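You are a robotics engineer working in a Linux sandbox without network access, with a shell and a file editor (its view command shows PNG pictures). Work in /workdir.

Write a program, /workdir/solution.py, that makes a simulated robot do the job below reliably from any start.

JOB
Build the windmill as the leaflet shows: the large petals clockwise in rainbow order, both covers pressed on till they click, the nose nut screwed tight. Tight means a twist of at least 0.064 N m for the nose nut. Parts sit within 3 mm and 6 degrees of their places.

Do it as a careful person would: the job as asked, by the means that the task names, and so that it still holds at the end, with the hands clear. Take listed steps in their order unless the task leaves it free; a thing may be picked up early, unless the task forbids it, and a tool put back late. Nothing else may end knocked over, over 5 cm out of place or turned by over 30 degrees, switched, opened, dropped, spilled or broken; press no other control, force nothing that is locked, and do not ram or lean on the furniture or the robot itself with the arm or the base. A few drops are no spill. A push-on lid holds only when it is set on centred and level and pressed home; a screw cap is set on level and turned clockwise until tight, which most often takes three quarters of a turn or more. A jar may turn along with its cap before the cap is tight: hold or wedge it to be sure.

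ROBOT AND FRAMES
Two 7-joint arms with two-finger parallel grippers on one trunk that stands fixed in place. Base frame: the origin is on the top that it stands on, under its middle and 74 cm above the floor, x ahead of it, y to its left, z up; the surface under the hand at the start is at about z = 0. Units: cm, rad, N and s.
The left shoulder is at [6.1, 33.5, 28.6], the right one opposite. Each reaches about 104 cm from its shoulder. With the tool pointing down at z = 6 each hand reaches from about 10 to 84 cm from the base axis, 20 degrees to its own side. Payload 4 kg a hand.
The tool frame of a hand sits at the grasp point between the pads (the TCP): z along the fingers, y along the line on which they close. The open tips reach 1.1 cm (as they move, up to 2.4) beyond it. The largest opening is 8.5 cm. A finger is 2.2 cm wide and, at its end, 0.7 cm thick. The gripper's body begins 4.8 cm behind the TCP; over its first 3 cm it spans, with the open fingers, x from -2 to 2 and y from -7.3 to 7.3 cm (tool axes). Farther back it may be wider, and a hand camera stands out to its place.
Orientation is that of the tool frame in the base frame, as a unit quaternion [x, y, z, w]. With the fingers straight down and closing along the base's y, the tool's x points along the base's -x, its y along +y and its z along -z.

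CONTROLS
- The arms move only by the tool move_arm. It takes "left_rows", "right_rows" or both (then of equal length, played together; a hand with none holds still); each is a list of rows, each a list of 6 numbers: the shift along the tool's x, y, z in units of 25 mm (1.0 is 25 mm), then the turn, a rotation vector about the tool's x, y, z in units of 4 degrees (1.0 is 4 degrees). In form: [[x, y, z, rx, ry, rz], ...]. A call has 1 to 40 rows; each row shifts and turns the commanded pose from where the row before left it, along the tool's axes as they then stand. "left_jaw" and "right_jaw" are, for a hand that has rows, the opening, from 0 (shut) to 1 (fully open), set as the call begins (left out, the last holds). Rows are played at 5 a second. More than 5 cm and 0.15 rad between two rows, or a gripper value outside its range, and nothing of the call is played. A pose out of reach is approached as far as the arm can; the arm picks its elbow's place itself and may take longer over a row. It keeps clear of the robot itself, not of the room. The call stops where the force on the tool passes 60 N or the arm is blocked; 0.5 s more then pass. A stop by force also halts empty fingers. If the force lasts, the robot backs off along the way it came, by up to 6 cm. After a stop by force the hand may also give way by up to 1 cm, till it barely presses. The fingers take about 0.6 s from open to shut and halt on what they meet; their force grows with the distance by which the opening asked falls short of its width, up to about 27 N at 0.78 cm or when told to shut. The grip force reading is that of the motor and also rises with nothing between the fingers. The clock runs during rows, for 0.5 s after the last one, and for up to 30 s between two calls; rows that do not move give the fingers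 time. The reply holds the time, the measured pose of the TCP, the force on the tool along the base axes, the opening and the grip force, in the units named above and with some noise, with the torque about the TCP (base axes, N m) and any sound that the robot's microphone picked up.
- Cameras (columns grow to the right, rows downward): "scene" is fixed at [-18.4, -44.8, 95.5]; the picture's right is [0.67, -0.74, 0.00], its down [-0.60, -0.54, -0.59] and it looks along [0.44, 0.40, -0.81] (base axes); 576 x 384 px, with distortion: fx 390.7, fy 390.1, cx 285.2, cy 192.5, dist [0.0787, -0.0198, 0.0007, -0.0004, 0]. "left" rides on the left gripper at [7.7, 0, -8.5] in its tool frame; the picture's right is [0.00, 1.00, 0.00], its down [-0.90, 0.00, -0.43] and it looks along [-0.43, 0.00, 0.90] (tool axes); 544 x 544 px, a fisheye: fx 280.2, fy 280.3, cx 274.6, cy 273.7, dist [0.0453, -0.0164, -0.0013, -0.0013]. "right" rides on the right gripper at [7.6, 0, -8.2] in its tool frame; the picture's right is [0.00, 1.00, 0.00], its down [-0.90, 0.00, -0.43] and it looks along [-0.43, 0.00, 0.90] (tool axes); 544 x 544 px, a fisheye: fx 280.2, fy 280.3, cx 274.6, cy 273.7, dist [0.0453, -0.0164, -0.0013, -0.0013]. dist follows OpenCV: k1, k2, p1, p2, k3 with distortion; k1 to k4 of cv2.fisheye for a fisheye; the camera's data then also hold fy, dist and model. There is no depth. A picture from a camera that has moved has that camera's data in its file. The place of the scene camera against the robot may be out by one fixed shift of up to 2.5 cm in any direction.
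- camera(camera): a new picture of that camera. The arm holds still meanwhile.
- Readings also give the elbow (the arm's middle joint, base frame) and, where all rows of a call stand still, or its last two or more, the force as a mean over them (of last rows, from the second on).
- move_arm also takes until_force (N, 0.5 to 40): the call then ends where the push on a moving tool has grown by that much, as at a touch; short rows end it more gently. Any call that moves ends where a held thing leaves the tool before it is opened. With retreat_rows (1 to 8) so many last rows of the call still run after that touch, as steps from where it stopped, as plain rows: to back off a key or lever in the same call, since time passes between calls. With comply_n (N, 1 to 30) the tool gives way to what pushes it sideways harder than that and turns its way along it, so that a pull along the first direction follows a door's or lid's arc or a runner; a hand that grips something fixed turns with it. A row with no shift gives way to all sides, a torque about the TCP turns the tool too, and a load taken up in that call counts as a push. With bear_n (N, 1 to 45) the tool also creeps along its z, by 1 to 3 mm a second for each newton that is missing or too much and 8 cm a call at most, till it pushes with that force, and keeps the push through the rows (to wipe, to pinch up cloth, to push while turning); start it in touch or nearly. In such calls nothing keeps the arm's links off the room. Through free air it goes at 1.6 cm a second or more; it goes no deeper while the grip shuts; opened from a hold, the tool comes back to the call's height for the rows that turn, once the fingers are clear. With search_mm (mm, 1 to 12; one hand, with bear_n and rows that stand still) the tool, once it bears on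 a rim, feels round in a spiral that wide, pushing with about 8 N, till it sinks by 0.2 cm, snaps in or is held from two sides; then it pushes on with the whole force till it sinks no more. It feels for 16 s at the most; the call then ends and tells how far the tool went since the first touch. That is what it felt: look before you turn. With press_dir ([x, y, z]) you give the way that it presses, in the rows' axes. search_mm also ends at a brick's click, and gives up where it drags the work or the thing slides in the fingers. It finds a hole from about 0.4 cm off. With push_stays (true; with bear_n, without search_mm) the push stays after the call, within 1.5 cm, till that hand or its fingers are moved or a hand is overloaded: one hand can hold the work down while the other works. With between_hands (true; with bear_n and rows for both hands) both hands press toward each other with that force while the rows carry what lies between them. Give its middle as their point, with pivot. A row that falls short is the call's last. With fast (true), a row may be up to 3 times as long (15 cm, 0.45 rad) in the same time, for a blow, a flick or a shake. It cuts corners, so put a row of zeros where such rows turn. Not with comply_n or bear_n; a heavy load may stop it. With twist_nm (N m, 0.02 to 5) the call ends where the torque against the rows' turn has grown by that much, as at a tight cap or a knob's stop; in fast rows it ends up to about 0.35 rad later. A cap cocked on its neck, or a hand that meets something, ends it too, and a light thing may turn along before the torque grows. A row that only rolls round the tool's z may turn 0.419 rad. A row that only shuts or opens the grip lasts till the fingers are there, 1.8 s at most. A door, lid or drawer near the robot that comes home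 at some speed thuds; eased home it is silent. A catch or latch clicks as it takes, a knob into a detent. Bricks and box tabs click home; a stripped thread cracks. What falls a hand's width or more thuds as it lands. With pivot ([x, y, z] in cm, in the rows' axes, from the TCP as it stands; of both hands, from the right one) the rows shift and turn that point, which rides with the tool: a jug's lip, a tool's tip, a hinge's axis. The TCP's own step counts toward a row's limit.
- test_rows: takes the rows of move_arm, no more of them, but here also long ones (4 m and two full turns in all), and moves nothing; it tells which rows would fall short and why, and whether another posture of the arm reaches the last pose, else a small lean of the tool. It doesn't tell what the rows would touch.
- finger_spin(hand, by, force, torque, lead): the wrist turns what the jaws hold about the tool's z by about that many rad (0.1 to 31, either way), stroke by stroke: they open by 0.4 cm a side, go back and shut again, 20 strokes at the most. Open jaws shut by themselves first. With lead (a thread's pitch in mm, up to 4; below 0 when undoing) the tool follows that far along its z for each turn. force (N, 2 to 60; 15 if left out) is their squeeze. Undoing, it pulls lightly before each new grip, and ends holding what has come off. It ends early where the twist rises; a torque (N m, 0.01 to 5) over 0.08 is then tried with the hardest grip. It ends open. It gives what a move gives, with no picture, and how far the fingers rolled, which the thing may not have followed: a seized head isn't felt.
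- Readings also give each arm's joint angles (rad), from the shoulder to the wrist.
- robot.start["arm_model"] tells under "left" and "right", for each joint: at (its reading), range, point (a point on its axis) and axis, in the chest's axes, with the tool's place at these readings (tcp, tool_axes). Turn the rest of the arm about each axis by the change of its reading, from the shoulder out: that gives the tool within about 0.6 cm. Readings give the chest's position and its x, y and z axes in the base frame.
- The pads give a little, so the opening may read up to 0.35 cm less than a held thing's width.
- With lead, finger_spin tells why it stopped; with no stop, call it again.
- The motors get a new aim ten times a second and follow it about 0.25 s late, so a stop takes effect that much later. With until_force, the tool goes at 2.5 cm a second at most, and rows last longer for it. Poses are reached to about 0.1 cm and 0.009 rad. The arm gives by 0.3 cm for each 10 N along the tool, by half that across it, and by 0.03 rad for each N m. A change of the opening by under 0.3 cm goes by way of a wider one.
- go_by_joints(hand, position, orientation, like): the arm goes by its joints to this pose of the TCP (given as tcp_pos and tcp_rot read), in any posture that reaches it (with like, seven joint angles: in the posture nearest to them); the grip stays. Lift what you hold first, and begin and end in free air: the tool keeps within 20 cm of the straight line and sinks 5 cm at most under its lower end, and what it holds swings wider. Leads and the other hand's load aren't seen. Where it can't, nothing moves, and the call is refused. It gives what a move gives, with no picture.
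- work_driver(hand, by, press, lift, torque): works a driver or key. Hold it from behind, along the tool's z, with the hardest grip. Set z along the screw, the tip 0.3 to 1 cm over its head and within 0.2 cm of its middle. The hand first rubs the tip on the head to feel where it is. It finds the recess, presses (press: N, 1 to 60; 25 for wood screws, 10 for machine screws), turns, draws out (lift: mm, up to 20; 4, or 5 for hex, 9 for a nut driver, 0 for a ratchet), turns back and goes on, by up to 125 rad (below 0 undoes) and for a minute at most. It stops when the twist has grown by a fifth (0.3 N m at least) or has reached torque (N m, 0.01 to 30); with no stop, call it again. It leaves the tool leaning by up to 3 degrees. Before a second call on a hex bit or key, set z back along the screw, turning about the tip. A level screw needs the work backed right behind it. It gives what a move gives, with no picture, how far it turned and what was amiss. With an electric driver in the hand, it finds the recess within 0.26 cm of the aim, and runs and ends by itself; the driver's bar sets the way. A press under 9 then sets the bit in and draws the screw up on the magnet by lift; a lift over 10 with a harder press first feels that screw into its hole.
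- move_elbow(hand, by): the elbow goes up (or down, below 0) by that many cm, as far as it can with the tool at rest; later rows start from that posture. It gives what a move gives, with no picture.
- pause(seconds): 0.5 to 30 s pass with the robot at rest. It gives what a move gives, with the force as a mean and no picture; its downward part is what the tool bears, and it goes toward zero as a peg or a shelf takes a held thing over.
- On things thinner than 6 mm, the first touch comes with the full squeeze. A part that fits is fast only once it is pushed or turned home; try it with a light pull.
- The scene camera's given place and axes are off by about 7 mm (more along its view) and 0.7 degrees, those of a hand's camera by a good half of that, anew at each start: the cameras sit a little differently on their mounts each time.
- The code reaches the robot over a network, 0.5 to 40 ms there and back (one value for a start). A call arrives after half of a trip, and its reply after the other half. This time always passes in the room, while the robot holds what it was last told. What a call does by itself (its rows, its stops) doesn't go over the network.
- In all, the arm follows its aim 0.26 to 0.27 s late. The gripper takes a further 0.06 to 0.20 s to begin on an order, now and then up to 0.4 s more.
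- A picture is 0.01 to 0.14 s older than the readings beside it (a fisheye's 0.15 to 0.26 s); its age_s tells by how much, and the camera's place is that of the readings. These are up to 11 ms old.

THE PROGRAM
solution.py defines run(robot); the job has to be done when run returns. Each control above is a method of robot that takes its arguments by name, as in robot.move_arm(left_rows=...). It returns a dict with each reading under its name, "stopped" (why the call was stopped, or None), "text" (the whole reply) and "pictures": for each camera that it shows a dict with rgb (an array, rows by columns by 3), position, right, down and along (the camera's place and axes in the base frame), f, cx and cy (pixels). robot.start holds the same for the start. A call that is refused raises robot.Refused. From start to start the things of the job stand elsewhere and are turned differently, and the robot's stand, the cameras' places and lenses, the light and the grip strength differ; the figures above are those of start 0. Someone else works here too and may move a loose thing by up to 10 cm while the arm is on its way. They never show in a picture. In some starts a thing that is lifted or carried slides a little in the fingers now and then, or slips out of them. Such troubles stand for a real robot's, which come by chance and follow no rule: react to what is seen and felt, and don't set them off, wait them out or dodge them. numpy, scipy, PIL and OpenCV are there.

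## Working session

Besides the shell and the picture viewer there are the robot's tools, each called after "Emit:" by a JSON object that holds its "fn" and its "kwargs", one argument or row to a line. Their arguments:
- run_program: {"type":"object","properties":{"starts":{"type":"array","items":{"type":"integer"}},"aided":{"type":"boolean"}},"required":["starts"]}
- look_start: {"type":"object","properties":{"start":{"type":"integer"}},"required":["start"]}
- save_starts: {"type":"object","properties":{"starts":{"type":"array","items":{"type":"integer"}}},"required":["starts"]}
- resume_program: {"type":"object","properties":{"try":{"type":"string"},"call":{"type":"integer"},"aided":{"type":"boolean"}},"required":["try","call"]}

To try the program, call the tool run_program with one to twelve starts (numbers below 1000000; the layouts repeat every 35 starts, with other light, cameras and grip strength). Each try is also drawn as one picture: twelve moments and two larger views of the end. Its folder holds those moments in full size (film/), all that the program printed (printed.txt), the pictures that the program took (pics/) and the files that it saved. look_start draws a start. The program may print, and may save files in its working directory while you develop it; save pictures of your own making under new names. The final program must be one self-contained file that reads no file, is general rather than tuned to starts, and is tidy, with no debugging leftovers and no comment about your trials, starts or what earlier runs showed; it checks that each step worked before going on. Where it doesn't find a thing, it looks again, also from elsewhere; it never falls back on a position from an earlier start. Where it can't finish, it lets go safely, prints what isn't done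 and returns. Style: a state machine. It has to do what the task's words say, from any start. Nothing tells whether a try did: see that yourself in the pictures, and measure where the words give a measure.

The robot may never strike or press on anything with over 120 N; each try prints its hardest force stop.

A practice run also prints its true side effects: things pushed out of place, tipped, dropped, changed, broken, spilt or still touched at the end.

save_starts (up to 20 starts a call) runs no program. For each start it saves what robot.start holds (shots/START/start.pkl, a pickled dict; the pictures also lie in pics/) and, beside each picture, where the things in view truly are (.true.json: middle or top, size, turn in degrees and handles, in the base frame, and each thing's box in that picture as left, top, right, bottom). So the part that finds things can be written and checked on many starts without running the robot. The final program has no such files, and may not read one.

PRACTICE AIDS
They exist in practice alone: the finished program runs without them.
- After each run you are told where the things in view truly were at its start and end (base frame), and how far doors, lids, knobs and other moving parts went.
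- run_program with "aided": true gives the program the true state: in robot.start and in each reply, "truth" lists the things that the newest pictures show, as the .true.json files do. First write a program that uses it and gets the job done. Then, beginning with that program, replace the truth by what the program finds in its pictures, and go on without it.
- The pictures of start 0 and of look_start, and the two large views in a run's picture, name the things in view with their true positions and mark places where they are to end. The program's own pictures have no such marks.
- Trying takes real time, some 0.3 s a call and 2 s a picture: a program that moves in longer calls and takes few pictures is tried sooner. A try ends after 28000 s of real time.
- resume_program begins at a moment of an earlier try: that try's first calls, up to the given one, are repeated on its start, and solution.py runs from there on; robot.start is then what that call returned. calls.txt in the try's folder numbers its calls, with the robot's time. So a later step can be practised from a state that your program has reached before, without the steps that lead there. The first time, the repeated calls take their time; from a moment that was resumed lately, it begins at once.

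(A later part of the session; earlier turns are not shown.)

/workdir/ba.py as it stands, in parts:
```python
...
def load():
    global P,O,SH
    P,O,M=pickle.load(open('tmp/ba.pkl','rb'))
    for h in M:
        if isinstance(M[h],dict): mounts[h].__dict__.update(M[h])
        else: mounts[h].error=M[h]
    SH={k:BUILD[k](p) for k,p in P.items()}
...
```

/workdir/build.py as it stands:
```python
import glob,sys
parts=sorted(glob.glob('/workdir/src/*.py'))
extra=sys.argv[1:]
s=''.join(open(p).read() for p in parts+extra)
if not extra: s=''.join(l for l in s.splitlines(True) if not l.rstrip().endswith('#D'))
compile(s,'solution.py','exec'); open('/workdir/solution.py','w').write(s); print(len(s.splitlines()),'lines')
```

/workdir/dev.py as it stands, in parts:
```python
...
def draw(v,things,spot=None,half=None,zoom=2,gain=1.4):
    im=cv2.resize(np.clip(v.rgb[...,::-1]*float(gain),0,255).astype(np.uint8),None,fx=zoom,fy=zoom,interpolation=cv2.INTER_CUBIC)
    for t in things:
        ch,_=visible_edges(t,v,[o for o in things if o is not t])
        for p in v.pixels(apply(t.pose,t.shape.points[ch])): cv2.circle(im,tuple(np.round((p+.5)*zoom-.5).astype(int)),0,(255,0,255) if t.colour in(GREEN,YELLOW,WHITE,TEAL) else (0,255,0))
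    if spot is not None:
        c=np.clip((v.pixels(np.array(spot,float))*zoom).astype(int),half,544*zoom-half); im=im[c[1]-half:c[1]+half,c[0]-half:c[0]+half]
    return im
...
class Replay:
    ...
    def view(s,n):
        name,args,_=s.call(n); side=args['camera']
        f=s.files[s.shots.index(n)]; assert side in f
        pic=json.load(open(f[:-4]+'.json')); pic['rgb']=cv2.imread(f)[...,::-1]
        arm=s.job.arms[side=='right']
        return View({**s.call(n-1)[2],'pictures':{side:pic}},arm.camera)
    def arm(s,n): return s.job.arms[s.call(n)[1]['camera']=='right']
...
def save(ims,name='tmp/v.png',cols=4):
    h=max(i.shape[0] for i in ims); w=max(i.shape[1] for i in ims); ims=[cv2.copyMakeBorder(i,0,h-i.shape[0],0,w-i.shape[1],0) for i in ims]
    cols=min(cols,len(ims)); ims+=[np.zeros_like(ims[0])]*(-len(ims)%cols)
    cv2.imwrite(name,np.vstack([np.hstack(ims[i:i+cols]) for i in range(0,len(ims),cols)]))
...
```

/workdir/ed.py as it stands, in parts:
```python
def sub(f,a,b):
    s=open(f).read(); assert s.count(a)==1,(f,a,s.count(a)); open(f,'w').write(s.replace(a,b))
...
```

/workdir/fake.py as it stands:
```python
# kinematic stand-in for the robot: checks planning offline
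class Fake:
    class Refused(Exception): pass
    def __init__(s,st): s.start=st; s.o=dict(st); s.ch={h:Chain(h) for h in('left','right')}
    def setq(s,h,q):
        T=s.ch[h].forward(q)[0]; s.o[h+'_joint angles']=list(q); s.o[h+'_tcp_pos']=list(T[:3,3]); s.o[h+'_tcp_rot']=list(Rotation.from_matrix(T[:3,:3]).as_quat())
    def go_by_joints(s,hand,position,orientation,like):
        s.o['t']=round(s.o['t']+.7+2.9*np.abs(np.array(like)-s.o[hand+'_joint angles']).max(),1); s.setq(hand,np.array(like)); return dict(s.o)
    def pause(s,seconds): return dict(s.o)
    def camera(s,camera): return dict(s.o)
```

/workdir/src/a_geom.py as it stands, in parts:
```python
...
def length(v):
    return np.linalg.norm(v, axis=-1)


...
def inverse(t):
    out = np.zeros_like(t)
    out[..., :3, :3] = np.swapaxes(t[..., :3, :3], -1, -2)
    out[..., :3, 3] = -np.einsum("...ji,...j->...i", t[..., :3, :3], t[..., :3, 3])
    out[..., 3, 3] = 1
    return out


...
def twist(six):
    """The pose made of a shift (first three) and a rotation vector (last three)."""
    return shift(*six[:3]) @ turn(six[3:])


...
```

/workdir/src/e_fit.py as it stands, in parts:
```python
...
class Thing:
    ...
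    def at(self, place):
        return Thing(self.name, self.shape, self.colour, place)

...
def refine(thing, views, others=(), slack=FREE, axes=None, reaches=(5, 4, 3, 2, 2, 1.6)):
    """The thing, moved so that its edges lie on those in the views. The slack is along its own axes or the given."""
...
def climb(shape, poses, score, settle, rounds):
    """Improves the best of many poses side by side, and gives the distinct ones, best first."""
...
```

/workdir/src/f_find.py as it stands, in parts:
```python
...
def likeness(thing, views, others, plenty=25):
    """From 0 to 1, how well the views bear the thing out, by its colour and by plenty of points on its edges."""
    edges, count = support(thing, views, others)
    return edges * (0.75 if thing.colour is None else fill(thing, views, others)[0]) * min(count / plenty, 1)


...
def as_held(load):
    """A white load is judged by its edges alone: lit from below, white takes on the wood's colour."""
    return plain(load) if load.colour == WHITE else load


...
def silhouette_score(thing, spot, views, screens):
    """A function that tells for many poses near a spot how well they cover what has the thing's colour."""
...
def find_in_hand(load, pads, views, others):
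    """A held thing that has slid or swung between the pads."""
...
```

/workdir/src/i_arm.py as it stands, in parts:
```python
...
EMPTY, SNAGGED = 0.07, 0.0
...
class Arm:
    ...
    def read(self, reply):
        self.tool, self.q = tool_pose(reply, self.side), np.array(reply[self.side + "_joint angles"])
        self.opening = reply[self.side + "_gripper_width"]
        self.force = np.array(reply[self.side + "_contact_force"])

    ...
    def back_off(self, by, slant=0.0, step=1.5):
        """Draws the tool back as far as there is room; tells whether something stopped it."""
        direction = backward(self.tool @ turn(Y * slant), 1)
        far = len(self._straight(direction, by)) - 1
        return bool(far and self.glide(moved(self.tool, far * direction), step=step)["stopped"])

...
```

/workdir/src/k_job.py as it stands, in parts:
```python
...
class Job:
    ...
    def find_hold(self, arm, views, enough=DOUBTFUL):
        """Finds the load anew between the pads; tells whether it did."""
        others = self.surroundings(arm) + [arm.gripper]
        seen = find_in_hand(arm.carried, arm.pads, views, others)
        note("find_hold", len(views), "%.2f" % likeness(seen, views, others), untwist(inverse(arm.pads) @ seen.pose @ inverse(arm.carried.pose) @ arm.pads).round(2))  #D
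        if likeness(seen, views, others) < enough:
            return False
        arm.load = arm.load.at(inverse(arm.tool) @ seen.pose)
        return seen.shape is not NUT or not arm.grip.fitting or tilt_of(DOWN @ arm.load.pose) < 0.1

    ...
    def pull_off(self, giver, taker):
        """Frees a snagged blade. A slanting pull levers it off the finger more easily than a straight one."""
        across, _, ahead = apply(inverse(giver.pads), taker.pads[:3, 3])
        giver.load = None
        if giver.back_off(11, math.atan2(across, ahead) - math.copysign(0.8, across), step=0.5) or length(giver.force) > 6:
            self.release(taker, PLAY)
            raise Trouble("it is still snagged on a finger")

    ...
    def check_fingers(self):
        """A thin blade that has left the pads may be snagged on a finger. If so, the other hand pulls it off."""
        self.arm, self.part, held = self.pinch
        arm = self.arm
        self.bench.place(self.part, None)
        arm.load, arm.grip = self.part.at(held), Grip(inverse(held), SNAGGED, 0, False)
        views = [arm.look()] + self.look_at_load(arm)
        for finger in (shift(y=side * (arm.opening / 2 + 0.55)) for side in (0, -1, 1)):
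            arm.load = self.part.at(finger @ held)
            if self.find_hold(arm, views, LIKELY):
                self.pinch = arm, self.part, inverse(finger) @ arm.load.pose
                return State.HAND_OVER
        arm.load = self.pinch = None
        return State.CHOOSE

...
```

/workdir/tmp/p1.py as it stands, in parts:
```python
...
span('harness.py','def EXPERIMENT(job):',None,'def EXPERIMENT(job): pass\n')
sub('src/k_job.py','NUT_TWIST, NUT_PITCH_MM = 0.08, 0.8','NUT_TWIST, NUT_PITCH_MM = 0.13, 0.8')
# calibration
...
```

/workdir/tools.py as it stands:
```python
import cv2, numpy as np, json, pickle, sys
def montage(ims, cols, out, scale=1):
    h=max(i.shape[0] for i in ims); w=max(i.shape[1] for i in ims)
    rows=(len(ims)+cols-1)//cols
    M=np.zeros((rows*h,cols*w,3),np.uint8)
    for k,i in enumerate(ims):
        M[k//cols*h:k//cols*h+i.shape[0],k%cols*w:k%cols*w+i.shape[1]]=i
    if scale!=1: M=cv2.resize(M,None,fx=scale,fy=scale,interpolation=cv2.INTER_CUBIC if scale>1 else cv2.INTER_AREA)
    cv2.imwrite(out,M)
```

View /workdir/tmp/v.png

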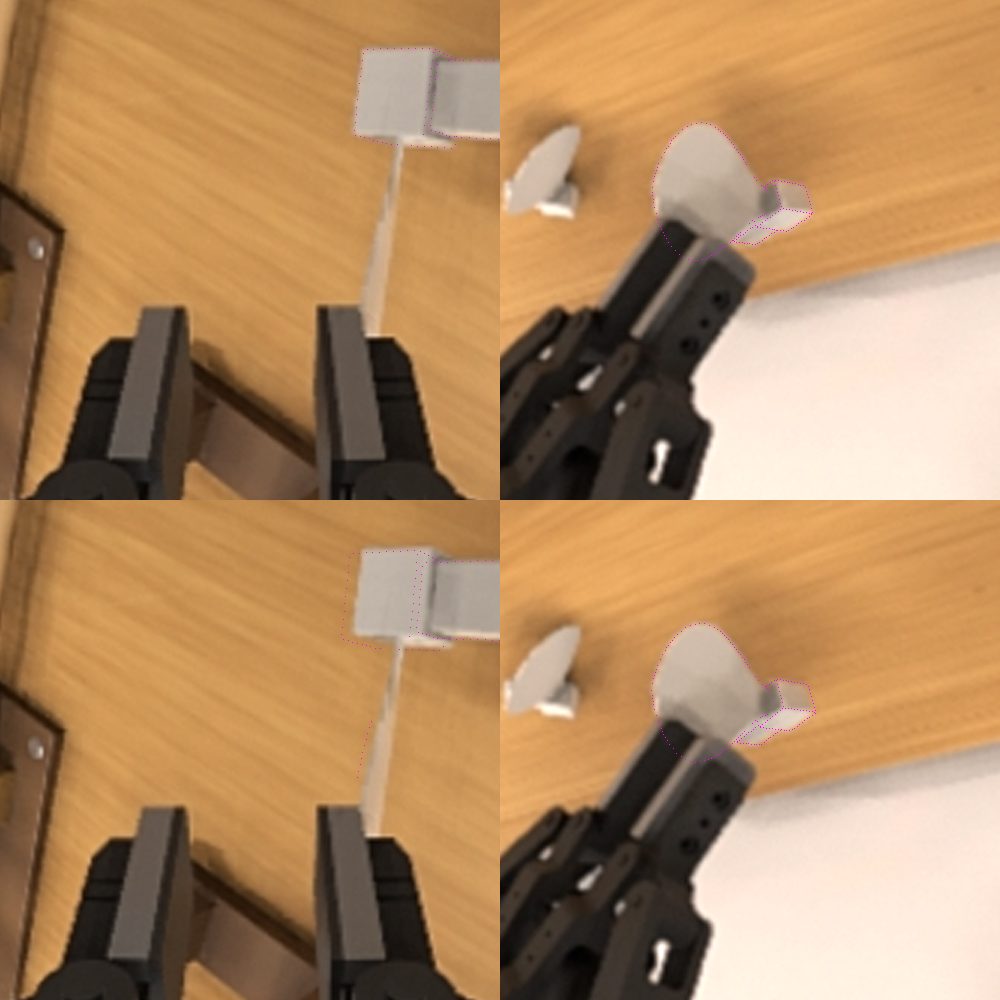

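```bash
cd /workdir && cat >> src/f_find.py <<'E'


def find_on_finger(load, pads, views, others):
    """A blade that is snagged behind a pad, where it may lean any way."""
    changes = itertools.product([0], np.linspace(-0.3, 0.3, 5), [0], *[np.linspace(-0.3, 0.3, 5)] * 3)
    poses = pads @ np.array([twist(np.array(change)) for change in changes]) @ inverse(pads) @ load.pose
    score = silhouette_score(load, load.middle, views, [t for t in others if t.colour in (None, load.colour)])
    best = climb(load.shape, poses, score, lambda rivals: rivals, [(25, 25, 0.4), (20, 25, 0.2)])[:3]
    fits = [refine(as_held(load).at(p), views, others) for p in (load.pose, *best)]
    return max(fits, key=lambda fit: likeness(fit, views, others))
E
cat > tmp/e1.py <<'E'
from ed import *
k='src/k_job.py'
sub(k,"""        seen = find_in_hand(arm.carried, arm.pads, views, others)
""","""        seen = (find_on_finger if arm.grip.width == SNAGGED else find_in_hand)(arm.carried, arm.pads, views, others)
""")
sub(k,"(arm.opening / 2 + 0.55)","(arm.opening / 2 + 0.7)")
sub(k,"""        if giver.back_off(11, math.atan2(across, ahead) - math.copysign(0.8, across), step=0.5) or length(giver.force) > 6:
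""","""        slant = math.atan2(across, ahead) - math.copysign(0.8, across)
        if giver.back_off(11, slant, step=0.5) or length(giver.force) > 6:
""")
E
PYTHONPATH=. python3 tmp/e1.py
cat tmp/harness_base.py > harness.py; cat >> harness.py <<'E'
RESUMES=[('038_start35',310)]
def STOP(job,name): return len(_calls)>150 or name=='CHOOSE' and not job.pinch
def EXPERIMENT(job):
    R=job.arms[1]
    held=np.array(pickle.load(open('/workdir/runs/038_start35/log.pkl','rb'))['snaps'][-312][1]['arms'][1][1])
    job.pinch=R,job.part,held; R.load=None; job.clearing=True
E
python3 build.py harness.py
```

```text
2791 lines
```

Emit:
{"fn": "resume_program", "kwargs": {
  "try": "038_start35",
  "call": 310
}}

```text
start 35: the program ran to its end; ended at 529 s after 40 calls; force stops 0; side effects: none; picture: runs/039_start35/film.png
truly, at the start (base frame, cm): axle collar middle [25.2, 1.9, 0.7], turned 125.0 degrees; large hub middle [19.7, 33.6, 2.0], turned 82.0 degrees; large petal middle [41.2, 7.5, 1.2], turned -169.0 degrees; large petal middle [8.4, -14.9, 1.2], turned 14.0 degrees; large petal middle [41.9, -26.6, 2.9], turned -90.0 degrees; large petal middle [36.2, 29.1, 1.2], turned -125.0 degrees; large petal middle [30.4, -18.0, 2.3], turned -74.0 degrees; large petal middle [17.4, 5.1, 1.2], turned 80.0 degrees; small hub middle [16.1, -41.2, 2.0], turned -1.0 degrees; small petal middle [41.6, -13.5, 1.4], turned 106.0 degrees; small petal middle [59.1, -31.5, 1.4], turned 138.0 degrees; small petal middle [53.9, -16.2, 1.4], turned -124.0 degrees; large hub cover middle [32.6, 48.1, 0.8], turned 79.0 degrees; small hub cover middle [29.9, -36.7, 0.8], turned -118.0 degrees; nose nut middle [14.3, 20.1, 0.9], turned 147.0 degrees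; leaflet middle [63.5, 28.2, 13.3], turned -94.0 degrees
truly, at the end (base frame, cm): axle collar middle [25.2, 1.9, 0.7], turned 125.0 degrees; large hub middle [19.7, 33.6, 2.0], turned 82.0 degrees; large petal middle [41.2, 7.5, 1.2], turned -169.0 degrees; large petal middle [8.4, -14.9, 1.2], turned 14.0 degrees; large petal middle [41.9, -26.6, 2.9], turned -90.0 degrees; large petal middle [36.2, 29.1, 1.2], turned -125.0 degrees; large petal middle [17.4, 5.1, 1.2], turned 80.0 degrees; small hub middle [16.1, -41.2, 2.0], turned -1.0 degrees; small petal middle [41.6, -13.5, 1.4], turned 106.0 degrees; small petal middle [59.1, -29.9, 1.4], turned 148.0 degrees; small petal middle [60.5, -13.9, 1.4], turned 39.0 degrees; large hub cover middle [32.6, 48.1, 0.8], turned 79.0 degrees; small hub cover middle [29.9, -36.7, 0.8], turned -118.0 degrees; nose nut middle [14.3, 20.1, 0.9], turned 147.0 degrees; windmill stick middle [47.1, -3.0, 8.0], turned -90.0 degrees; leaflet middle [63.5, 28.2, 13.3], turned -94.0 degrees
```

```bash
cd /workdir && cat runs/039_start35/notes.txt; python3 - <<'E'
import pickle
l=pickle.load(open('runs/039_start35/log.pkl','rb'))
for k,c in enumerate(l['calls']):
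    r=c[2]
    if 't' in r: print(k+1+l['base'],c[0],[k for k in c[1]][:2],r['left_gripper_width'],r['right_gripper_width'],r['left_contact_force'],r['right_contact_force'],(r['stopped'] or '')[:30])
E
```

```text
[310 0] CHECK_FINGERS
[318 466] find_hold 2 0.28 [-0.24 0.58 0.14 -0.27 0.03 0.06]
[318 466] find_hold 2 0.19 [ 0.27 0.18 -0.48 0.38 0.32 -0.37]
[318 466] find_hold 2 0.62 [ 0.28 0.08 0.81 -0.24 0.06 0.02]
[318 466] HAND_OVER
[328 488] find_hold 2 0.62 [ 0.14 -0.13 0.09 -0.07 -0.02 0.03]
[333 494] shut 1.28 of 1.17
[340 508] hold [0.61 0.06 0.04] False 0.65 1.25
[340 508] LAY_DOWN
[340 508] rest? [ 57. -13.] 30 16.5 3.0
[341 513] refused left [ 1.126 0.925 0.117 1.243 -1.621 1.028 1.312] [ 0.736 1.098 0. 0.578 -0. 1.465 1.882]
[345 525] rest False [ 0.06 -0.07 0.07 0. 0. 0. ]
[349 529] stop
[349 529] real 82 cpu 4 MB 283
311 pause ['seconds'] 8.52 2.06 [0.3, 0.4, 0.1] [-0.1, 0.0, -0.8] 
313 go_by_joints ['hand', 'position'] 8.52 2.06 [-0.9, 0.1, 0.3] [0.1, 1.0, -0.1] 
314 go_by_joints ['hand', 'position'] 8.52 2.06 [-0.3, 0.2, 0.2] [0.4, -0.5, 0.5] 
315 pause ['seconds'] 8.52 2.06 [0.0, 0.8, -0.1] [0.2, -0.4, 0.6] 
317 go_by_joints ['hand', 'position'] 8.52 2.06 [-0.6, 0.7, 0.2] [0.4, -0.2, -0.5] 
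318 go_by_joints ['hand', 'position'] 8.52 2.06 [-0.1, 0.2, 0.0] [0.4, -0.2, -0.2] 
319 go_by_joints ['hand', 'position'] 8.52 2.06 [0.5, -0.1, 0.6] [-0.4, -0.5, 0.6] 
320 go_by_joints ['hand', 'position'] 8.52 2.06 [-0.7, 0.6, -0.5] [-0.4, 0.2, 0.2] 
321 move_arm ['left_rows', 'left_jaw'] 2.09 2.06 [0.4, -0.1, -0.4] [0.9, -0.3, 0.4] 
322 go_by_joints ['hand', 'position'] 2.09 2.06 [-0.1, -0.7, 0.0] [0.1, -0.1, 0.8] 
323 go_by_joints ['hand', 'position'] 2.09 2.06 [0.3, -0.2, 0.0] [-0.4, -0.1, -1.1] 
324 move_arm ['left_rows', 'until_force'] 2.09 2.06 [-0.5, -0.7, 1.2] [0.6, -0.5, -0.1] 
325 pause ['seconds'] 2.09 2.06 [0.2, 0.1, 0.4] [0.1, 0.9, -0.6] 
327 pause ['seconds'] 2.09 2.06 [0.8, 0.2, -0.6] [-0.3, -0.3, 0.6] 
329 move_arm ['left_rows', 'until_force'] 2.09 2.06 [-0.5, -0.5, 0.0] [0.1, -0.3, 0.6] 
330 move_arm ['left_rows', 'until_force'] 2.09 2.06 [0.6, -0.3, 0.2] [-0.4, 0.4, -0.7] 
331 move_arm ['left_rows', 'until_force'] 2.09 2.06 [0.2, 0.5, -0.1] [1.0, -0.7, -0.8] 
332 move_arm ['left_rows', 'until_force'] 2.09 2.06 [0.0, -0.2, -0.3] [-0.2, 0.2, 0.2] 
333 move_arm ['left_rows', 'left_jaw'] 1.28 2.08 [-1.4, 2.4, 0.4] [2.3, -1.6, -0.3] 
334 move_arm ['right_rows'] 1.25 2.03 [0.5, 0.6, 0.3] [0.7, 0.0, -0.7] 
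335 move_arm ['right_rows', 'right_jaw'] 1.25 0.87 [-0.4, 0.0, -0.7] [-0.5, -0.6, 0.2] 
336 move_arm ['right_rows'] 1.25 0.87 [1.1, -0.4, 0.4] [0.0, 0.2, -0.5] 
337 go_by_joints ['hand', 'position'] 1.25 0.87 [-0.6, 0.7, 0.3] [0.9, -0.3, -0.2] 
338 go_by_joints ['hand', 'position'] 1.25 0.87 [0.9, 0.1, 0.4] [0.7, 0.9, -0.2] 
339 pause ['seconds'] 1.25 0.87 [0.5, 0.0, 0.6] [-0.1, -0.3, -0.2] 
341 go_by_joints ['hand', 'position'] 1.25 0.87 [0.0, -0.2, -0.1] [0.2, 0.6, -0.1] 
342 go_by_joints ['hand', 'position'] 1.25 0.87 [0.4, 0.8, 0.4] [-0.8, -0.3, -0.3] 
343 go_by_joints ['hand', 'position'] 1.25 0.87 [0.0, 0.7, 0.3] [0.7, -0.3, -1.0] 
344 move_arm ['left_rows', 'until_force'] 1.25 0.87 [0.5, -0.2, 0.0] [0.2, 0.3, 0.4] 
345 move_arm ['left_rows', 'until_force'] 1.25 0.87 [0.1, 0.8, 0.1] [-0.9, 0.9, -0.3] 
346 move_arm ['left_rows', 'left_jaw'] 1.9 0.87 [-0.1, 1.0, 1.4] [0.6, -0.6, 0.7] 
347 move_arm ['left_rows'] 1.86 0.87 [-0.2, 0.2, -0.2] [0.1, -0.2, -0.3] 
348 pause ['seconds'] 1.92 0.87 [-0.4, -0.4, -0.3] [-0.2, 0.0, -0.2] 
```

```bash
cd /workdir && cp tmp/harness_base.py harness.py && python3 build.py harness.py && rm -rf tmp/src_040 && cp -r src tmp/src_040 && nproc && free -g && df -h . | tail -1
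```

```text
2785 lines
2
               total        used        free      shared  buff/cache   available
Mem:               3           0           3           0           0           3
Swap:              0           0           0
/dev/vda        252G  2.2G   80G   3% /
```

Emit:
{"fn": "run_program", "kwargs": {
  "starts": [44,45,46,47,48]
}}

```text
start 44: the program ran to its end; ended at 1690 s after 880 calls; force stops 0; side effects: none; picture: runs/040_start44/film.png
truly, at the start (base frame, cm): axle collar middle [8.2, -25.0, 0.7], turned 115.0 degrees; large hub middle [33.3, 16.7, 2.0], turned 109.0 degrees; large petal middle [44.1, 1.6, 1.2], turned 164.0 degrees; large petal middle [45.5, -61.3, 1.2], turned -54.0 degrees; large petal middle [20.8, -41.1, 1.2], turned -149.0 degrees; large petal middle [35.9, -13.9, 1.2], turned 103.0 degrees; large petal middle [14.2, -9.1, 1.2], turned 167.0 degrees; large petal middle [27.5, 0.0, 1.4], turned 159.0 degrees; small hub middle [21.4, -73.8, 2.0], turned 159.0 degrees; small petal middle [40.8, -38.7, 1.0], turned 42.0 degrees; small petal middle [62.8, -48.3, 1.4], turned -40.0 degrees; small petal middle [58.2, -30.8, 1.4], turned -28.0 degrees; large hub cover middle [46.2, 23.9, 0.8], turned -11.0 degrees; small hub cover middle [37.6, -30.9, 0.8], turned -77.0 degrees; nose nut middle [28.4, -61.5, 0.9], turned -89.0 degrees; leaflet middle [64.2, 6.6, 13.3], turned -93.0 degrees
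truly, at the end (base frame, cm): large hub middle [34.0, -23.1, 6.0], turned 108.0 degrees; large petal middle [26.4, -21.3, 6.4], turned 168.0 degrees; large petal middle [31.8, -15.6, 6.4], turned 108.0 degrees; large petal middle [39.4, -17.4, 6.4], turned 48.0 degrees; large petal middle [41.6, -24.8, 6.4], turned -12.0 degrees; large petal middle [36.3, -30.5, 6.4], turned -72.0 degrees; large petal middle [28.7, -28.8, 6.4], turned -132.0 degrees; small hub middle [34.0, -23.1, 11.1], turned -104.0 degrees; small petal middle [38.6, -21.7, 11.1], turned 16.0 degrees; small petal middle [30.6, -19.8, 11.1], turned 136.0 degrees; small petal middle [32.9, -27.7, 11.1], turned -104.0 degrees; large hub cover middle [34.0, -23.1, 8.3], turned 49.0 degrees; small hub cover middle [34.0, -23.1, 13.4], turned -69.0 degrees; nose nut middle [34.0, -23.0, 15.2], turned -11.0 degrees
The windmill is built.

start 45: the program ran to its end; ended at 1668 s after 880 calls; force stops 0; side effects: none; picture: runs/040_start45/film.png
truly, at the start (base frame, cm): axle collar middle [27.6, 4.4, 0.7], turned -42.0 degrees; large hub middle [25.4, 37.9, 2.0], turned -179.0 degrees; large petal middle [45.1, 7.0, 1.2], turned 15.0 degrees; large petal middle [20.6, -32.5, 1.2], turned -21.0 degrees; large petal middle [41.9, -26.6, 2.9], turned -90.0 degrees; large petal middle [29.0, 20.9, 1.6], turned -80.0 degrees; large petal middle [33.4, -26.6, 2.9], turned -90.0 degrees; large petal middle [10.5, 13.8, 1.2], turned -52.0 degrees; small hub middle [51.6, -42.0, 2.0], turned 159.0 degrees; small petal middle [35.3, -14.0, 1.4], turned -137.0 degrees; small petal middle [24.4, -10.9, 1.4], turned -174.0 degrees; small petal middle [17.3, -11.4, 1.4], turned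 30.0 degrees; large hub cover middle [42.9, 45.9, 0.8], turned -28.0 degrees; small hub cover middle [59.3, -16.7, 0.8], turned 128.0 degrees; nose nut middle [26.6, -48.1, 0.9], turned 32.0 degrees; windmill stick middle [47.1, -3.0, 8.0], turned -90.0 degrees
truly, at the end (base frame, cm): large hub middle [34.0, -3.0, 6.0], turned -134.0 degrees; large petal middle [41.6, -5.0, 6.4], turned -14.0 degrees; large petal middle [36.1, -10.6, 6.4], turned -74.0 degrees; large petal middle [28.5, -8.6, 6.4], turned -134.0 degrees; large petal middle [26.5, -1.1, 6.4], turned 166.0 degrees; large petal middle [31.9, 4.5, 6.4], turned 106.0 degrees; large petal middle [39.5, 2.5, 6.4], turned 46.0 degrees; small hub middle [34.0, -3.0, 11.1], turned -169.0 degrees; small petal middle [35.6, 1.5, 11.1], turned 71.0 degrees; small petal middle [29.3, -4.0, 11.1], turned -169.0 degrees; small petal middle [37.2, -6.6, 11.1], turned -49.0 degrees; large hub cover middle [34.0, -3.0, 8.3], turned -84.0 degrees; small hub cover middle [34.0, -3.0, 13.4], turned 113.0 degrees; nose nut middle [34.0, -3.0, 15.2], turned 64.0 degrees
small petal 2: it has slipped out of the fingers
purple petal: it has slipped out of the fingers
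small hub: it has slipped out of the fingers
The windmill is built.

start 46: the program ran to its end; ended at 1553 s after 836 calls; force stops 0; side effects: none; picture: runs/040_start46/film.png
truly, at the start (base frame, cm): axle collar middle [26.7, 1.3, 0.7], turned 17.0 degrees; large hub middle [21.8, 21.4, 2.0], turned -43.0 degrees; large petal middle [15.4, -11.0, 1.2], turned -146.0 degrees; large petal middle [21.7, -42.7, 1.2], turned -103.0 degrees; large petal middle [35.1, -44.3, 1.2], turned 98.0 degrees; large petal middle [46.3, 9.4, 1.2], turned 86.0 degrees; large petal middle [40.3, -22.7, 1.2], turned 71.0 degrees; large petal middle [16.4, 3.6, 1.2], turned 10.0 degrees; small hub middle [33.9, -56.6, 2.0], turned 19.0 degrees; small petal middle [63.2, -35.3, 1.4], turned 15.0 degrees; small petal middle [51.8, -45.1, 1.4], turned -10.0 degrees; small petal middle [51.0, -24.0, 2.6], turned 0.0 degrees; large hub cover middle [40.2, 28.4, 0.8], turned 158.0 degrees; small hub cover middle [8.1, -51.1, 0.8], turned 49.0 degrees; nose nut middle [25.8, -21.7, 0.9], turned 140.0 degrees; windmill stick middle [47.1, -13.0, 8.0], turned -90.0 degrees
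truly, at the end (base frame, cm): large petal middle [32.6, -20.7, 6.4], turned -99.0 degrees; large petal middle [41.3, -10.3, 6.4], turned 21.0 degrees; large petal middle [40.0, -18.1, 6.4], turned -39.0 degrees; small hub middle [34.0, -13.0, 11.1], turned 101.0 degrees; small petal middle [30.4, -16.2, 11.1], turned -139.0 degrees; small petal middle [38.5, -14.5, 11.1], turned -19.0 degrees; large hub cover middle [34.0, -13.0, 8.3], turned -162.0 degrees; small hub cover middle [34.0, -13.0, 13.4], turned 95.0 degrees; nose nut middle [34.0, -13.0, 15.2], turned 146.0 degrees
nose nut: something is no longer where it was
small petal 2: it has slipped out of the fingers
The windmill is built.

start 47: the program ran to its end; ended at 1741 s after 930 calls; force stops 0; side effects: none; picture: runs/040_start47/film.png
truly, at the start (base frame, cm): axle collar middle [25.9, -15.4, 0.7], turned 85.0 degrees; large hub middle [25.0, 38.1, 2.0], turned -151.0 degrees; large petal middle [44.7, 6.3, 1.2], turned 95.0 degrees; large petal middle [11.7, -11.9, 1.2], turned 57.0 degrees; large petal middle [63.3, -15.3, 1.2], turned 113.0 degrees; large petal middle [14.2, 15.7, 1.2], turned 170.0 degrees; large petal middle [33.4, -26.6, 2.9], turned -90.0 degrees; large petal middle [29.5, 19.8, 1.8], turned -89.0 degrees; small hub middle [51.1, -46.7, 2.0], turned -86.0 degrees; small petal middle [44.8, -35.3, 1.4], turned 29.0 degrees; small petal middle [47.7, -11.1, 1.1], turned -3.0 degrees; small petal middle [34.1, -13.1, 1.4], turned 19.0 degrees; large hub cover middle [46.0, 22.2, 0.8], turned -119.0 degrees; small hub cover middle [56.1, -37.9, 0.8], turned -98.0 degrees; nose nut middle [26.0, -0.8, 0.9], turned 154.0 degrees; windmill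 stick middle [47.1, -3.0, 8.0], turned -90.0 degrees
truly, at the end (base frame, cm): large hub middle [34.0, -3.0, 6.0], turned -129.0 degrees; large petal middle [39.0, 3.0, 6.4], turned 51.0 degrees; large petal middle [41.7, -4.4, 6.4], turned -9.0 degrees; large petal middle [36.7, -10.3, 6.4], turned -69.0 degrees; large petal middle [29.0, -9.0, 6.4], turned -129.0 degrees; large petal middle [26.3, -1.7, 6.4], turned 171.0 degrees; large petal middle [31.3, 4.3, 6.4], turned 111.0 degrees; small hub middle [34.0, -3.0, 11.1], turned -8.0 degrees; small petal middle [32.2, 1.4, 11.1], turned 112.0 degrees; small petal middle [38.7, -3.7, 11.1], turned -8.0 degrees; small petal middle [31.0, -6.8, 11.1], turned -128.0 degrees; large hub cover middle [34.0, -3.0, 8.3], turned -128.0 degrees; small hub cover middle [34.0, -3.0, 13.4], turned -70.0 degrees; nose nut middle [34.0, -3.0, 15.2], turned 160.0 degrees
orange petal: it has slipped out of the fingers
small petal 1: it has slipped out of the fingers
The windmill is built.

start 48: the program ran to its end; ended at 1524 s after 829 calls; force stops 0; side effects: none; picture: runs/040_start48/film.png
truly, at the start (base frame, cm): axle collar middle [25.6, 17.0, 0.7], turned -143.0 degrees; large hub middle [11.8, 17.7, 2.0], turned 117.0 degrees; large petal middle [30.2, 31.6, 1.2], turned 164.0 degrees; large petal middle [57.4, -22.9, 1.2], turned -85.0 degrees; large petal middle [44.7, -5.5, 1.5], turned -99.0 degrees; large petal middle [43.5, 39.4, 1.2], turned -90.0 degrees; large petal middle [29.4, -13.9, 1.9], turned 105.0 degrees; large petal middle [13.2, 43.9, 1.2], turned -1.0 degrees; small hub middle [18.4, -31.7, 2.0], turned -106.0 degrees; small petal middle [35.6, -4.8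, 1.4], turned 9.0 degrees; small petal middle [31.8, 16.8, 1.4], turned -71.0 degrees; small petal middle [22.5, 3.4, 1.4], turned -164.0 degrees; large hub cover middle [30.6, 44.5, 0.8], turned 10.0 degrees; small hub cover middle [31.6, -31.4, 0.8], turned 84.0 degrees; nose nut middle [43.0, 15.2, 0.9], turned 122.0 degrees; leaflet middle [59.8, 33.9, 13.3], turned -89.0 degrees
truly, at the end (base frame, cm): large hub middle [34.0, 7.0, 6.0], turned 110.0 degrees; large petal middle [28.9, 1.1, 6.4], turned -130.0 degrees; large petal middle [26.3, 8.5, 6.4], turned 170.0 degrees; large petal middle [31.5, 14.4, 6.4], turned 110.0 degrees; large petal middle [39.1, 12.9, 6.4], turned 50.0 degrees; large petal middle [41.7, 5.6, 6.4], turned -10.0 degrees; large petal middle [36.5, -0.4, 6.4], turned -70.0 degrees; small hub middle [34.0, 7.0, 11.1], turned -122.0 degrees; small petal middle [31.7, 11.3, 11.1], turned 118.0 degrees; small petal middle [31.5, 2.9, 11.1], turned -122.0 degrees; small petal middle [38.8, 6.9, 11.1], turned -2.0 degrees; large hub cover middle [34.0, 7.0, 8.3], turned 71.0 degrees; small hub cover middle [34.0, 7.0, 13.4], turned 84.0 degrees; nose nut middle [34.0, 7.0, 15.2], turned 107.0 degrees
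small hub: something is no longer where it was
The windmill is built.
```

```bash
cd /workdir; python3 summ.py 040 | grep -v "refused\|thread \[-\?0\.[1-9]"
```

```text
== 040_start44
282 PLAN yellow petal  right cost 27.4 w 1.56 dir [-0. -0.21 0.98] [ 21. -41. 1.] <yellow petal right>
545 PLAN small petal 1  right cost 27.9 w 1.56 dir [0. 0.21 0.98] [ 41. -39. 1.] <small petal 1 right>
624 PLAN small petal 2  right cost 21.4 w 0.2 dir [-0.62 0.69 -0.38] [ 63. -48. 1.] <small petal 2 right>
677 find_hold 2 0.64 [ 0.12 0.03 -0.24 -0.02 0.03 -0.04] <small petal 2 right>
703 PLAN small petal 3  right cost 21.5 w 1.2 dir [0. 0.99 0.1 ] [ 58. -31. 1.] <small petal 3 right>
850 thread [0. 0.] STOP9 [ 0.03 0.01 0.42 -0. -0. -0. ] 
880 real 2366 cpu 147 MB 354 
== 040_start45
105 confirm 0.43 276 0.83 [ 0. 0. -0.02 0.01 -0. -0. ] <small petal 2 clearing right>
115 ! go_by_joints ['heard: thud'] 
115 TROUBLE it has slipped out of the fingers 
118 ! go_by_joints ['stopped (right hand): the held thing left the tool; the commanded pose is now the measured one'] 
124 find_hold 2 0.18 [ 0.35 -0.2 0.21 -0.49 -0.26 0.68] 
124 find_hold 2 0.24 [-0.01 0.2 0.38 -0.3 0.09 0.53] 
124 find_hold 2 0.20 [ 0.11 -0.26 -0.19 0.02 -0.07 0.09] 
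133 found small petal 2 [ 31.133 -18.774 1.408] 1.42 
375 ! go_by_joints ['heard: thud'] <purple petal right>
375 TROUBLE it has slipped out of the fingers 
376 ! go_by_joints ['stopped (right hand): the held thing left the tool; the commanded pose is now the measured one'] 
385 found purple petal [11.835 17.173 1.127] 0.68 
501 ! go_by_joints ['heard: thud', 'stopped (right hand): the held thing left the tool; the commanded pose is now the measured one'] <small hub right>
501 TROUBLE it has slipped out of the fingers 
510 found small hub [ 49.527 -20.267 4.273] 0.07 
710 hub 0.78 -0.117 0.55 1.03 <small petal 3 right>
714 gate 1.71 [0. 0.] STOP5 [ 0.01 -0. 1.7 -0. 0. 0. ] 
718 gate 1.71 [0. 0.] STOP6 [ 0.05 -0. 1.71 -0. -0. -0.01] 
722 gate 1.71 [0.14 0. ] STOP5 [0.21 0.07 1.68 0. 0. 0. ] 
725 gate 1.71 [-0.07 0.12] STOP5 [-0.03 -0.03 1.71 0.01 -0. 0. ] 
730 gate 1.71 [-0.07 -0.12] STOP5 [ 0.1 -0.12 1.69 -0.01 0. 0. ] 
734 gate 1.71 [ 0.07 -0.12] STOP6 [ 0.17 -0.05 1.69 -0. -0. 0. ] 
739 gate 1.71 [0.07 0.12] STOP6 [-0.09 0.04 1.67 -0. 0. 0. ] 
744 gate 1.71 [-0.14 0. ] STOP6 [-0.08 -0.18 1.73 0. 0. 0. ] 
747 gate 1.71 [0.28 0. ] STOP6 [ 0.27 0.25 1.66 0. 0. -0. ] 
750 gate 1.71 [-0.14 0.24] STOP6 [-0.19 -0.01 1.7 0. 0. -0. ] 
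753 gate 1.71 [-0.14 -0.24] STOP6 [ 0.11 -0.29 1.71 0. 0. 0. ] 
757 gate 1.71 [ 0.14 -0.24] STOP5 [ 0.32 -0.07 1.69 0. 0. 0. ] 
846 thread [ 0.18 -0.68] STOP5 [-0.15 -0.68 1.09 0.01 0. 0. ] <nose nut right>
852 thread [0. 0.] STOP9 [-0.06 0.02 0.51 -0. 0. -0. ] 
880 real 2318 cpu 146 MB 432 
== 040_start46
109 TROUBLE something is no longer where it was <nose nut clearing left>
123 found nose nut [ 26.139 -14.695 0.9 ] 0.0 
150 find_hold 2 0.64 [ 0.07 -0. -0.18 0.01 0.01 0. ] <nose nut clearing left>
260 seated? red petal 0.39 55 [-0. 0.01 0.02] [-0.03 0.01 -0.04] 
366 find_hold 2 0.78 [-0.16 0.01 0.15 0.01 0.01 0.01] <green petal right>
439 hub 0.35 0.01 1.31 1.37 <purple petal right>
522 find_hold 2 0.47 [-0.16 -0. 0.06 0. 0.02 -0. ] <small hub right>
594 ! go_by_joints ['stopped (right hand): the held thing left the tool; the commanded pose is now the measured one'] <small petal 2 right>
594 TROUBLE it has slipped out of the fingers 
602 find_hold 2 0.14 [ 0.03 -0.77 0.27 -0.22 -0.31 0.16] 
602 find_hold 2 0.15 [-0.12 0.19 -0.08 0.11 -0.42 -0.04] 
602 find_hold 2 0.18 [-0.4 0.2 1.73 -0.03 0.75 -0.2 ] 
612 hub 0.0 0.0 0.55 0.55 
612 found small petal 2 [ 59.834 -46.321 1.34 ] 2.3 
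745 find_hold 2 0.43 [-0.05 -0.05 0.04 -0.03 0.05 0.01] <small cover right>
800 thread [0. 0.] STOP8 [0.01 0.01 0.42 0. 0. 0. ] 
832 real 2224 cpu 138 MB 356 
== 040_start47
254 ! go_by_joints ['heard: thud', 'stopped (left hand): the held thing left the tool; the commanded pose is now the measured one'] <orange petal left>
254 TROUBLE it has slipped out of the fingers 
265 found orange petal [45.274 -0.252 1.765] 0.72 
310 gate 1.71 [0. 0.] STOP6 [-0.11 0.02 1.44 -0. -0. -0. ] <orange petal left>
593 TROUBLE it has slipped out of the fingers <small petal 1 right>
603 find_hold 2 0.19 [-0. 0.08 0.07 0.02 0.02 0.01] 
603 find_hold 2 0.16 [ 0.34 -0.15 -0.05 0.36 0.3 0.1 ] 
603 find_hold 2 0.22 [ 0.53 -0.22 -0.28 0.15 0.24 -0.2 ] 
613 hub 0.0 0.0 0.55 0.55 
613 found small petal 1 [ 35.113 -42.26 1.434] 1.41 
716 gate 1.71 [0. 0.] STOP6 [ 0.11 -0.05 1.7 0. -0. -0. ] <small petal 2 right>
889 thread [0. 0.] STOP8 [0.01 0.01 0.46 0. 0.01 0. ] 
916 seated? nose nut 0.64 147 [-0.05 -0.12 0.44] [ 0.01 -0.02 0.02] 
928 real 2352 cpu 147 MB 416 
== 040_start48
67 gate 11.64 [0. 0.] STOP6 [-0.1 0.09 11.65 -0. -0. -0. ] <collar right>
436 hub 0.13 0.0 1.15 1.15 <purple petal left>
503 TROUBLE something is no longer where it was <small hub left>
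519 found small hub [ 12.8 -38.609 2.025] 0.0 
539 find_hold 2 0.54 [ 0.08 -0. 0.17 0.05 -0.11 -0.07] <small hub right>
611 seated? small petal 1 0.91 93 [ 0.07 -0.07 0.43] [-0.02 0.05 0. ] <small petal 1 right>
689 find_hold 2 0.60 [-0.06 -0.01 0.21 0.03 0.03 0.02] <small petal 3 right>
798 thread [0. 0.] STOP9 [-0.07 0.02 0.41 -0. -0. 0.01] 
819 seated? nose nut 0.71 146 [-0.14 -0.05 0.44] [ 0.01 -0.02 0.01] 
829 real 2117 cpu 136 MB 359 
```

View /workdir/runs/040_start46/film.png

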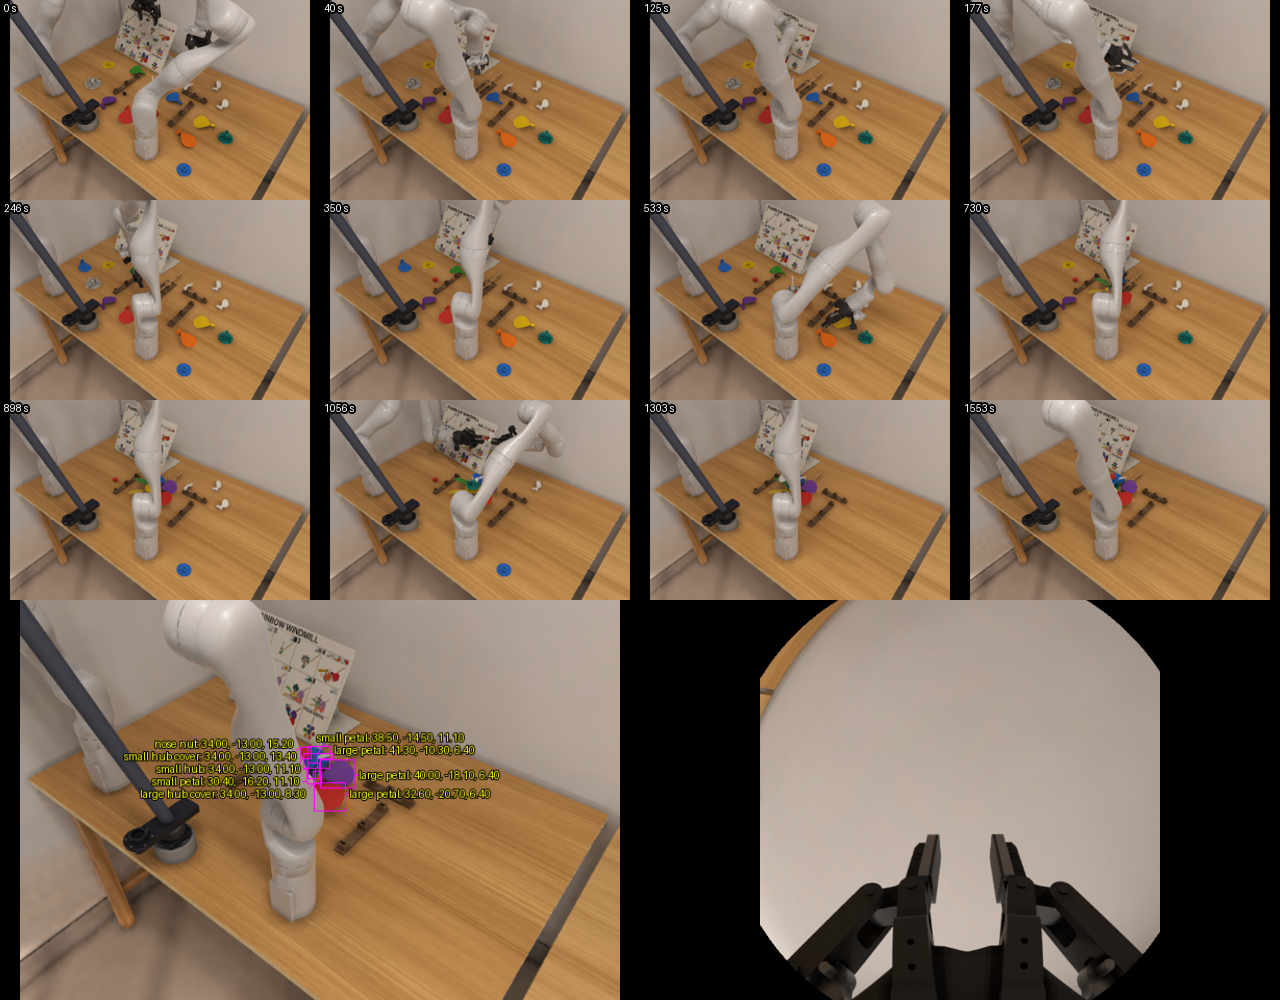

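```bash
cd /workdir && awk -F'[][ ]' '$2>=655 && $2<=790' runs/040_start45/notes.txt | grep -v refused; cat > last.py <<'E'
import sys,glob,cv2,numpy as np
ims=[]
for d in sorted(sum([glob.glob(f'runs/{a}*') for a in sys.argv[1:]],[])):
    fs=sorted(glob.glob(d+'/pics/*.png'),key=lambda f:int(f.split('/')[-1].split('_')[0]))
    for f in fs[-1:]:
        im=cv2.imread(f)[40:400,92:452].copy(); cv2.putText(im,d[5:],(5,20),0,.6,(0,0,0),2); ims.append(im)
ims+=[np.zeros_like(ims[0])]*(-len(ims)%5)
cv2.imwrite('tmp/last.png',np.vstack([np.hstack(ims[i:i+5]) for i in range(0,len(ims),5)]))
E
python3 last.py 040
```

```text
[655 1115] gate 1.71 [0. 0.] None [ 0.04 -0.01 1.23 -0. -0. -0. ]
[655 1115] LOWER
[656 1118] down [ 0.04 0.03 0.07 -0. -0. -0. ] [0.3 0.5 0. ] 
[660 1122] hub 0.67 0.003 1.53 1.91
[660 1122] seated? small petal 2 0.94 89 [-0.02 -0.06 0.12] [0.01 0.05 0.01]
[660 1122] PLAN small petal 3  right cost 14.4 w 0.2 dir [ 0.52 0.75 -0.41] [ 17. -11. 2.]
[670 1150] confirm 0.74 334 0.78 [-0.14 -0.08 -0.04 -0. -0. -0.03]
[676 1157] shut 0.15 of 0.2
[680 1161] hold [0.62 0.04 0.03] False 0.58 0.15
[680 1161] HAND_OVER
[691 1190] find_hold 2 0.64 [ 0.05 -0.03 -0.02 0.02 -0.01 0.03]
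[697 1198] shut 1.29 of 1.17
[703 1207] hold [0.64 0.04 0.05] False 0.68 1.29
[703 1207] INSERT
[707 1217] hold [0.64 0. 0.02] False 0.66 1.29
[710 1222] hold [0.66 0. 0. ] False 0.66 1.29
[710 1222] hub 0.78 -0.117 0.55 1.03
[714 1228] gate 1.71 [0. 0.] STOP5 [ 0.01 -0. 1.7 -0. 0. 0. ]
[718 1232] gate 1.71 [0. 0.] STOP6 [ 0.05 -0. 1.71 -0. -0. -0.01]
[722 1236] gate 1.71 [0.14 0. ] STOP5 [0.21 0.07 1.68 0. 0. 0. ]
[725 1239] gate 1.71 [-0.07 0.12] STOP5 [-0.03 -0.03 1.71 0.01 -0. 0. ]
[730 1244] gate 1.71 [-0.07 -0.12] STOP5 [ 0.1 -0.12 1.69 -0.01 0. 0. ]
[734 1248] gate 1.71 [ 0.07 -0.12] STOP6 [ 0.17 -0.05 1.69 -0. -0. 0. ]
[739 1254] gate 1.71 [0.07 0.12] STOP6 [-0.09 0.04 1.67 -0. 0. 0. ]
[744 1258] gate 1.71 [-0.14 0. ] STOP6 [-0.08 -0.18 1.73 0. 0. 0. ]
[747 1262] gate 1.71 [0.28 0. ] STOP6 [ 0.27 0.25 1.66 0. 0. -0. ]
[750 1266] gate 1.71 [-0.14 0.24] STOP6 [-0.19 -0.01 1.7 0. 0. -0. ]
[753 1269] gate 1.71 [-0.14 -0.24] STOP6 [ 0.11 -0.29 1.71 0. 0. 0. ]
[757 1273] gate 1.71 [ 0.14 -0.24] STOP5 [ 0.32 -0.07 1.69 0. 0. 0. ]
[760 1277] gate 1.71 [0.14 0.24] None [-0.06 0.27 1.41 0. -0. 0. ]
[760 1277] LOWER
[761 1278] down [-0.09 0.3 1.32 -0. 0. 0. ] [ 0.9 -0.4 0.9] 
[763 1284] down [-0.03 0.27 0.04 -0. 0. 0. ] [ 0. -0.3 0.8] 
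[767 1290] hub 0.61 0.026 1.44 1.78
[767 1290] seated? small petal 3 0.94 156 [0.13 0.05 0.13] [0.02 0.04 0. ]
[767 1290] INSPECT
[778 1308] hub 0.57 0.028 1.44 1.70
[778 1308] seated? small petal 1 0.88 414 [0.11 0.08 0.08] [ 0.02 0.05 -0.02]
[778 1308] seated? small petal 2 0.87 390 [0.05 0.01 0.06] [ 0.02 0.05 -0.02]
[778 1308] seated? small petal 3 0.90 432 [0.09 0.02 0.05] [ 0.03 0.04 -0.03]
[778 1308] PLAN small cover  right cost 1.6 w 2.36 dir [ 0.21 -0. 0.98] [ 59. -17. 1.]
[788 1331] confirm 0.73 469 0.76 [ 0.05 0.01 -0. 0. -0. 0.02]
```

View /workdir/tmp/last.png

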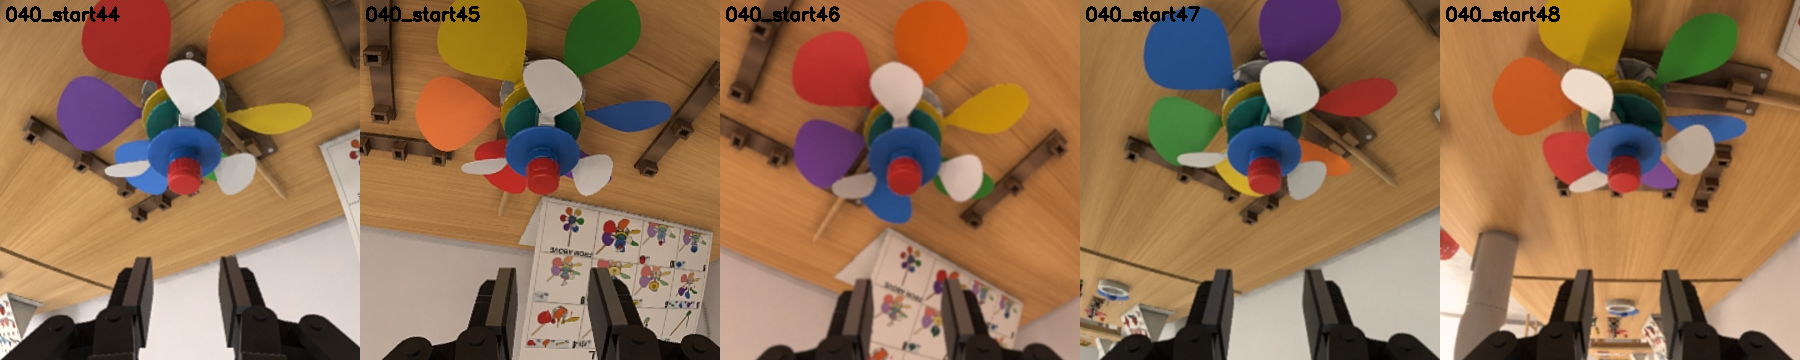

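```bash
cd /workdir && cat > tmp/t49.py <<'E'
exec(open('dev.py').read())
rp=Replay('040_start45')
ims=[]
for n,m in ((660,660),(707,707),(710,710),(710,767),(767,767),(767,778)):
    job=rp.at(m); th=[p.at(p.pose) for p in job.bench.built[9:]]; job=rp.at(n); v=rp.view(n); a=rp.arm(n)
    th+=([a.carried] if a.load else [])
    ims.append(draw(v,th,job.bench.foot+[0,0,11],280,3,1.3))
save(ims,cols=3)
E
python3 tmp/t49.py
```

```text
(no output)
```

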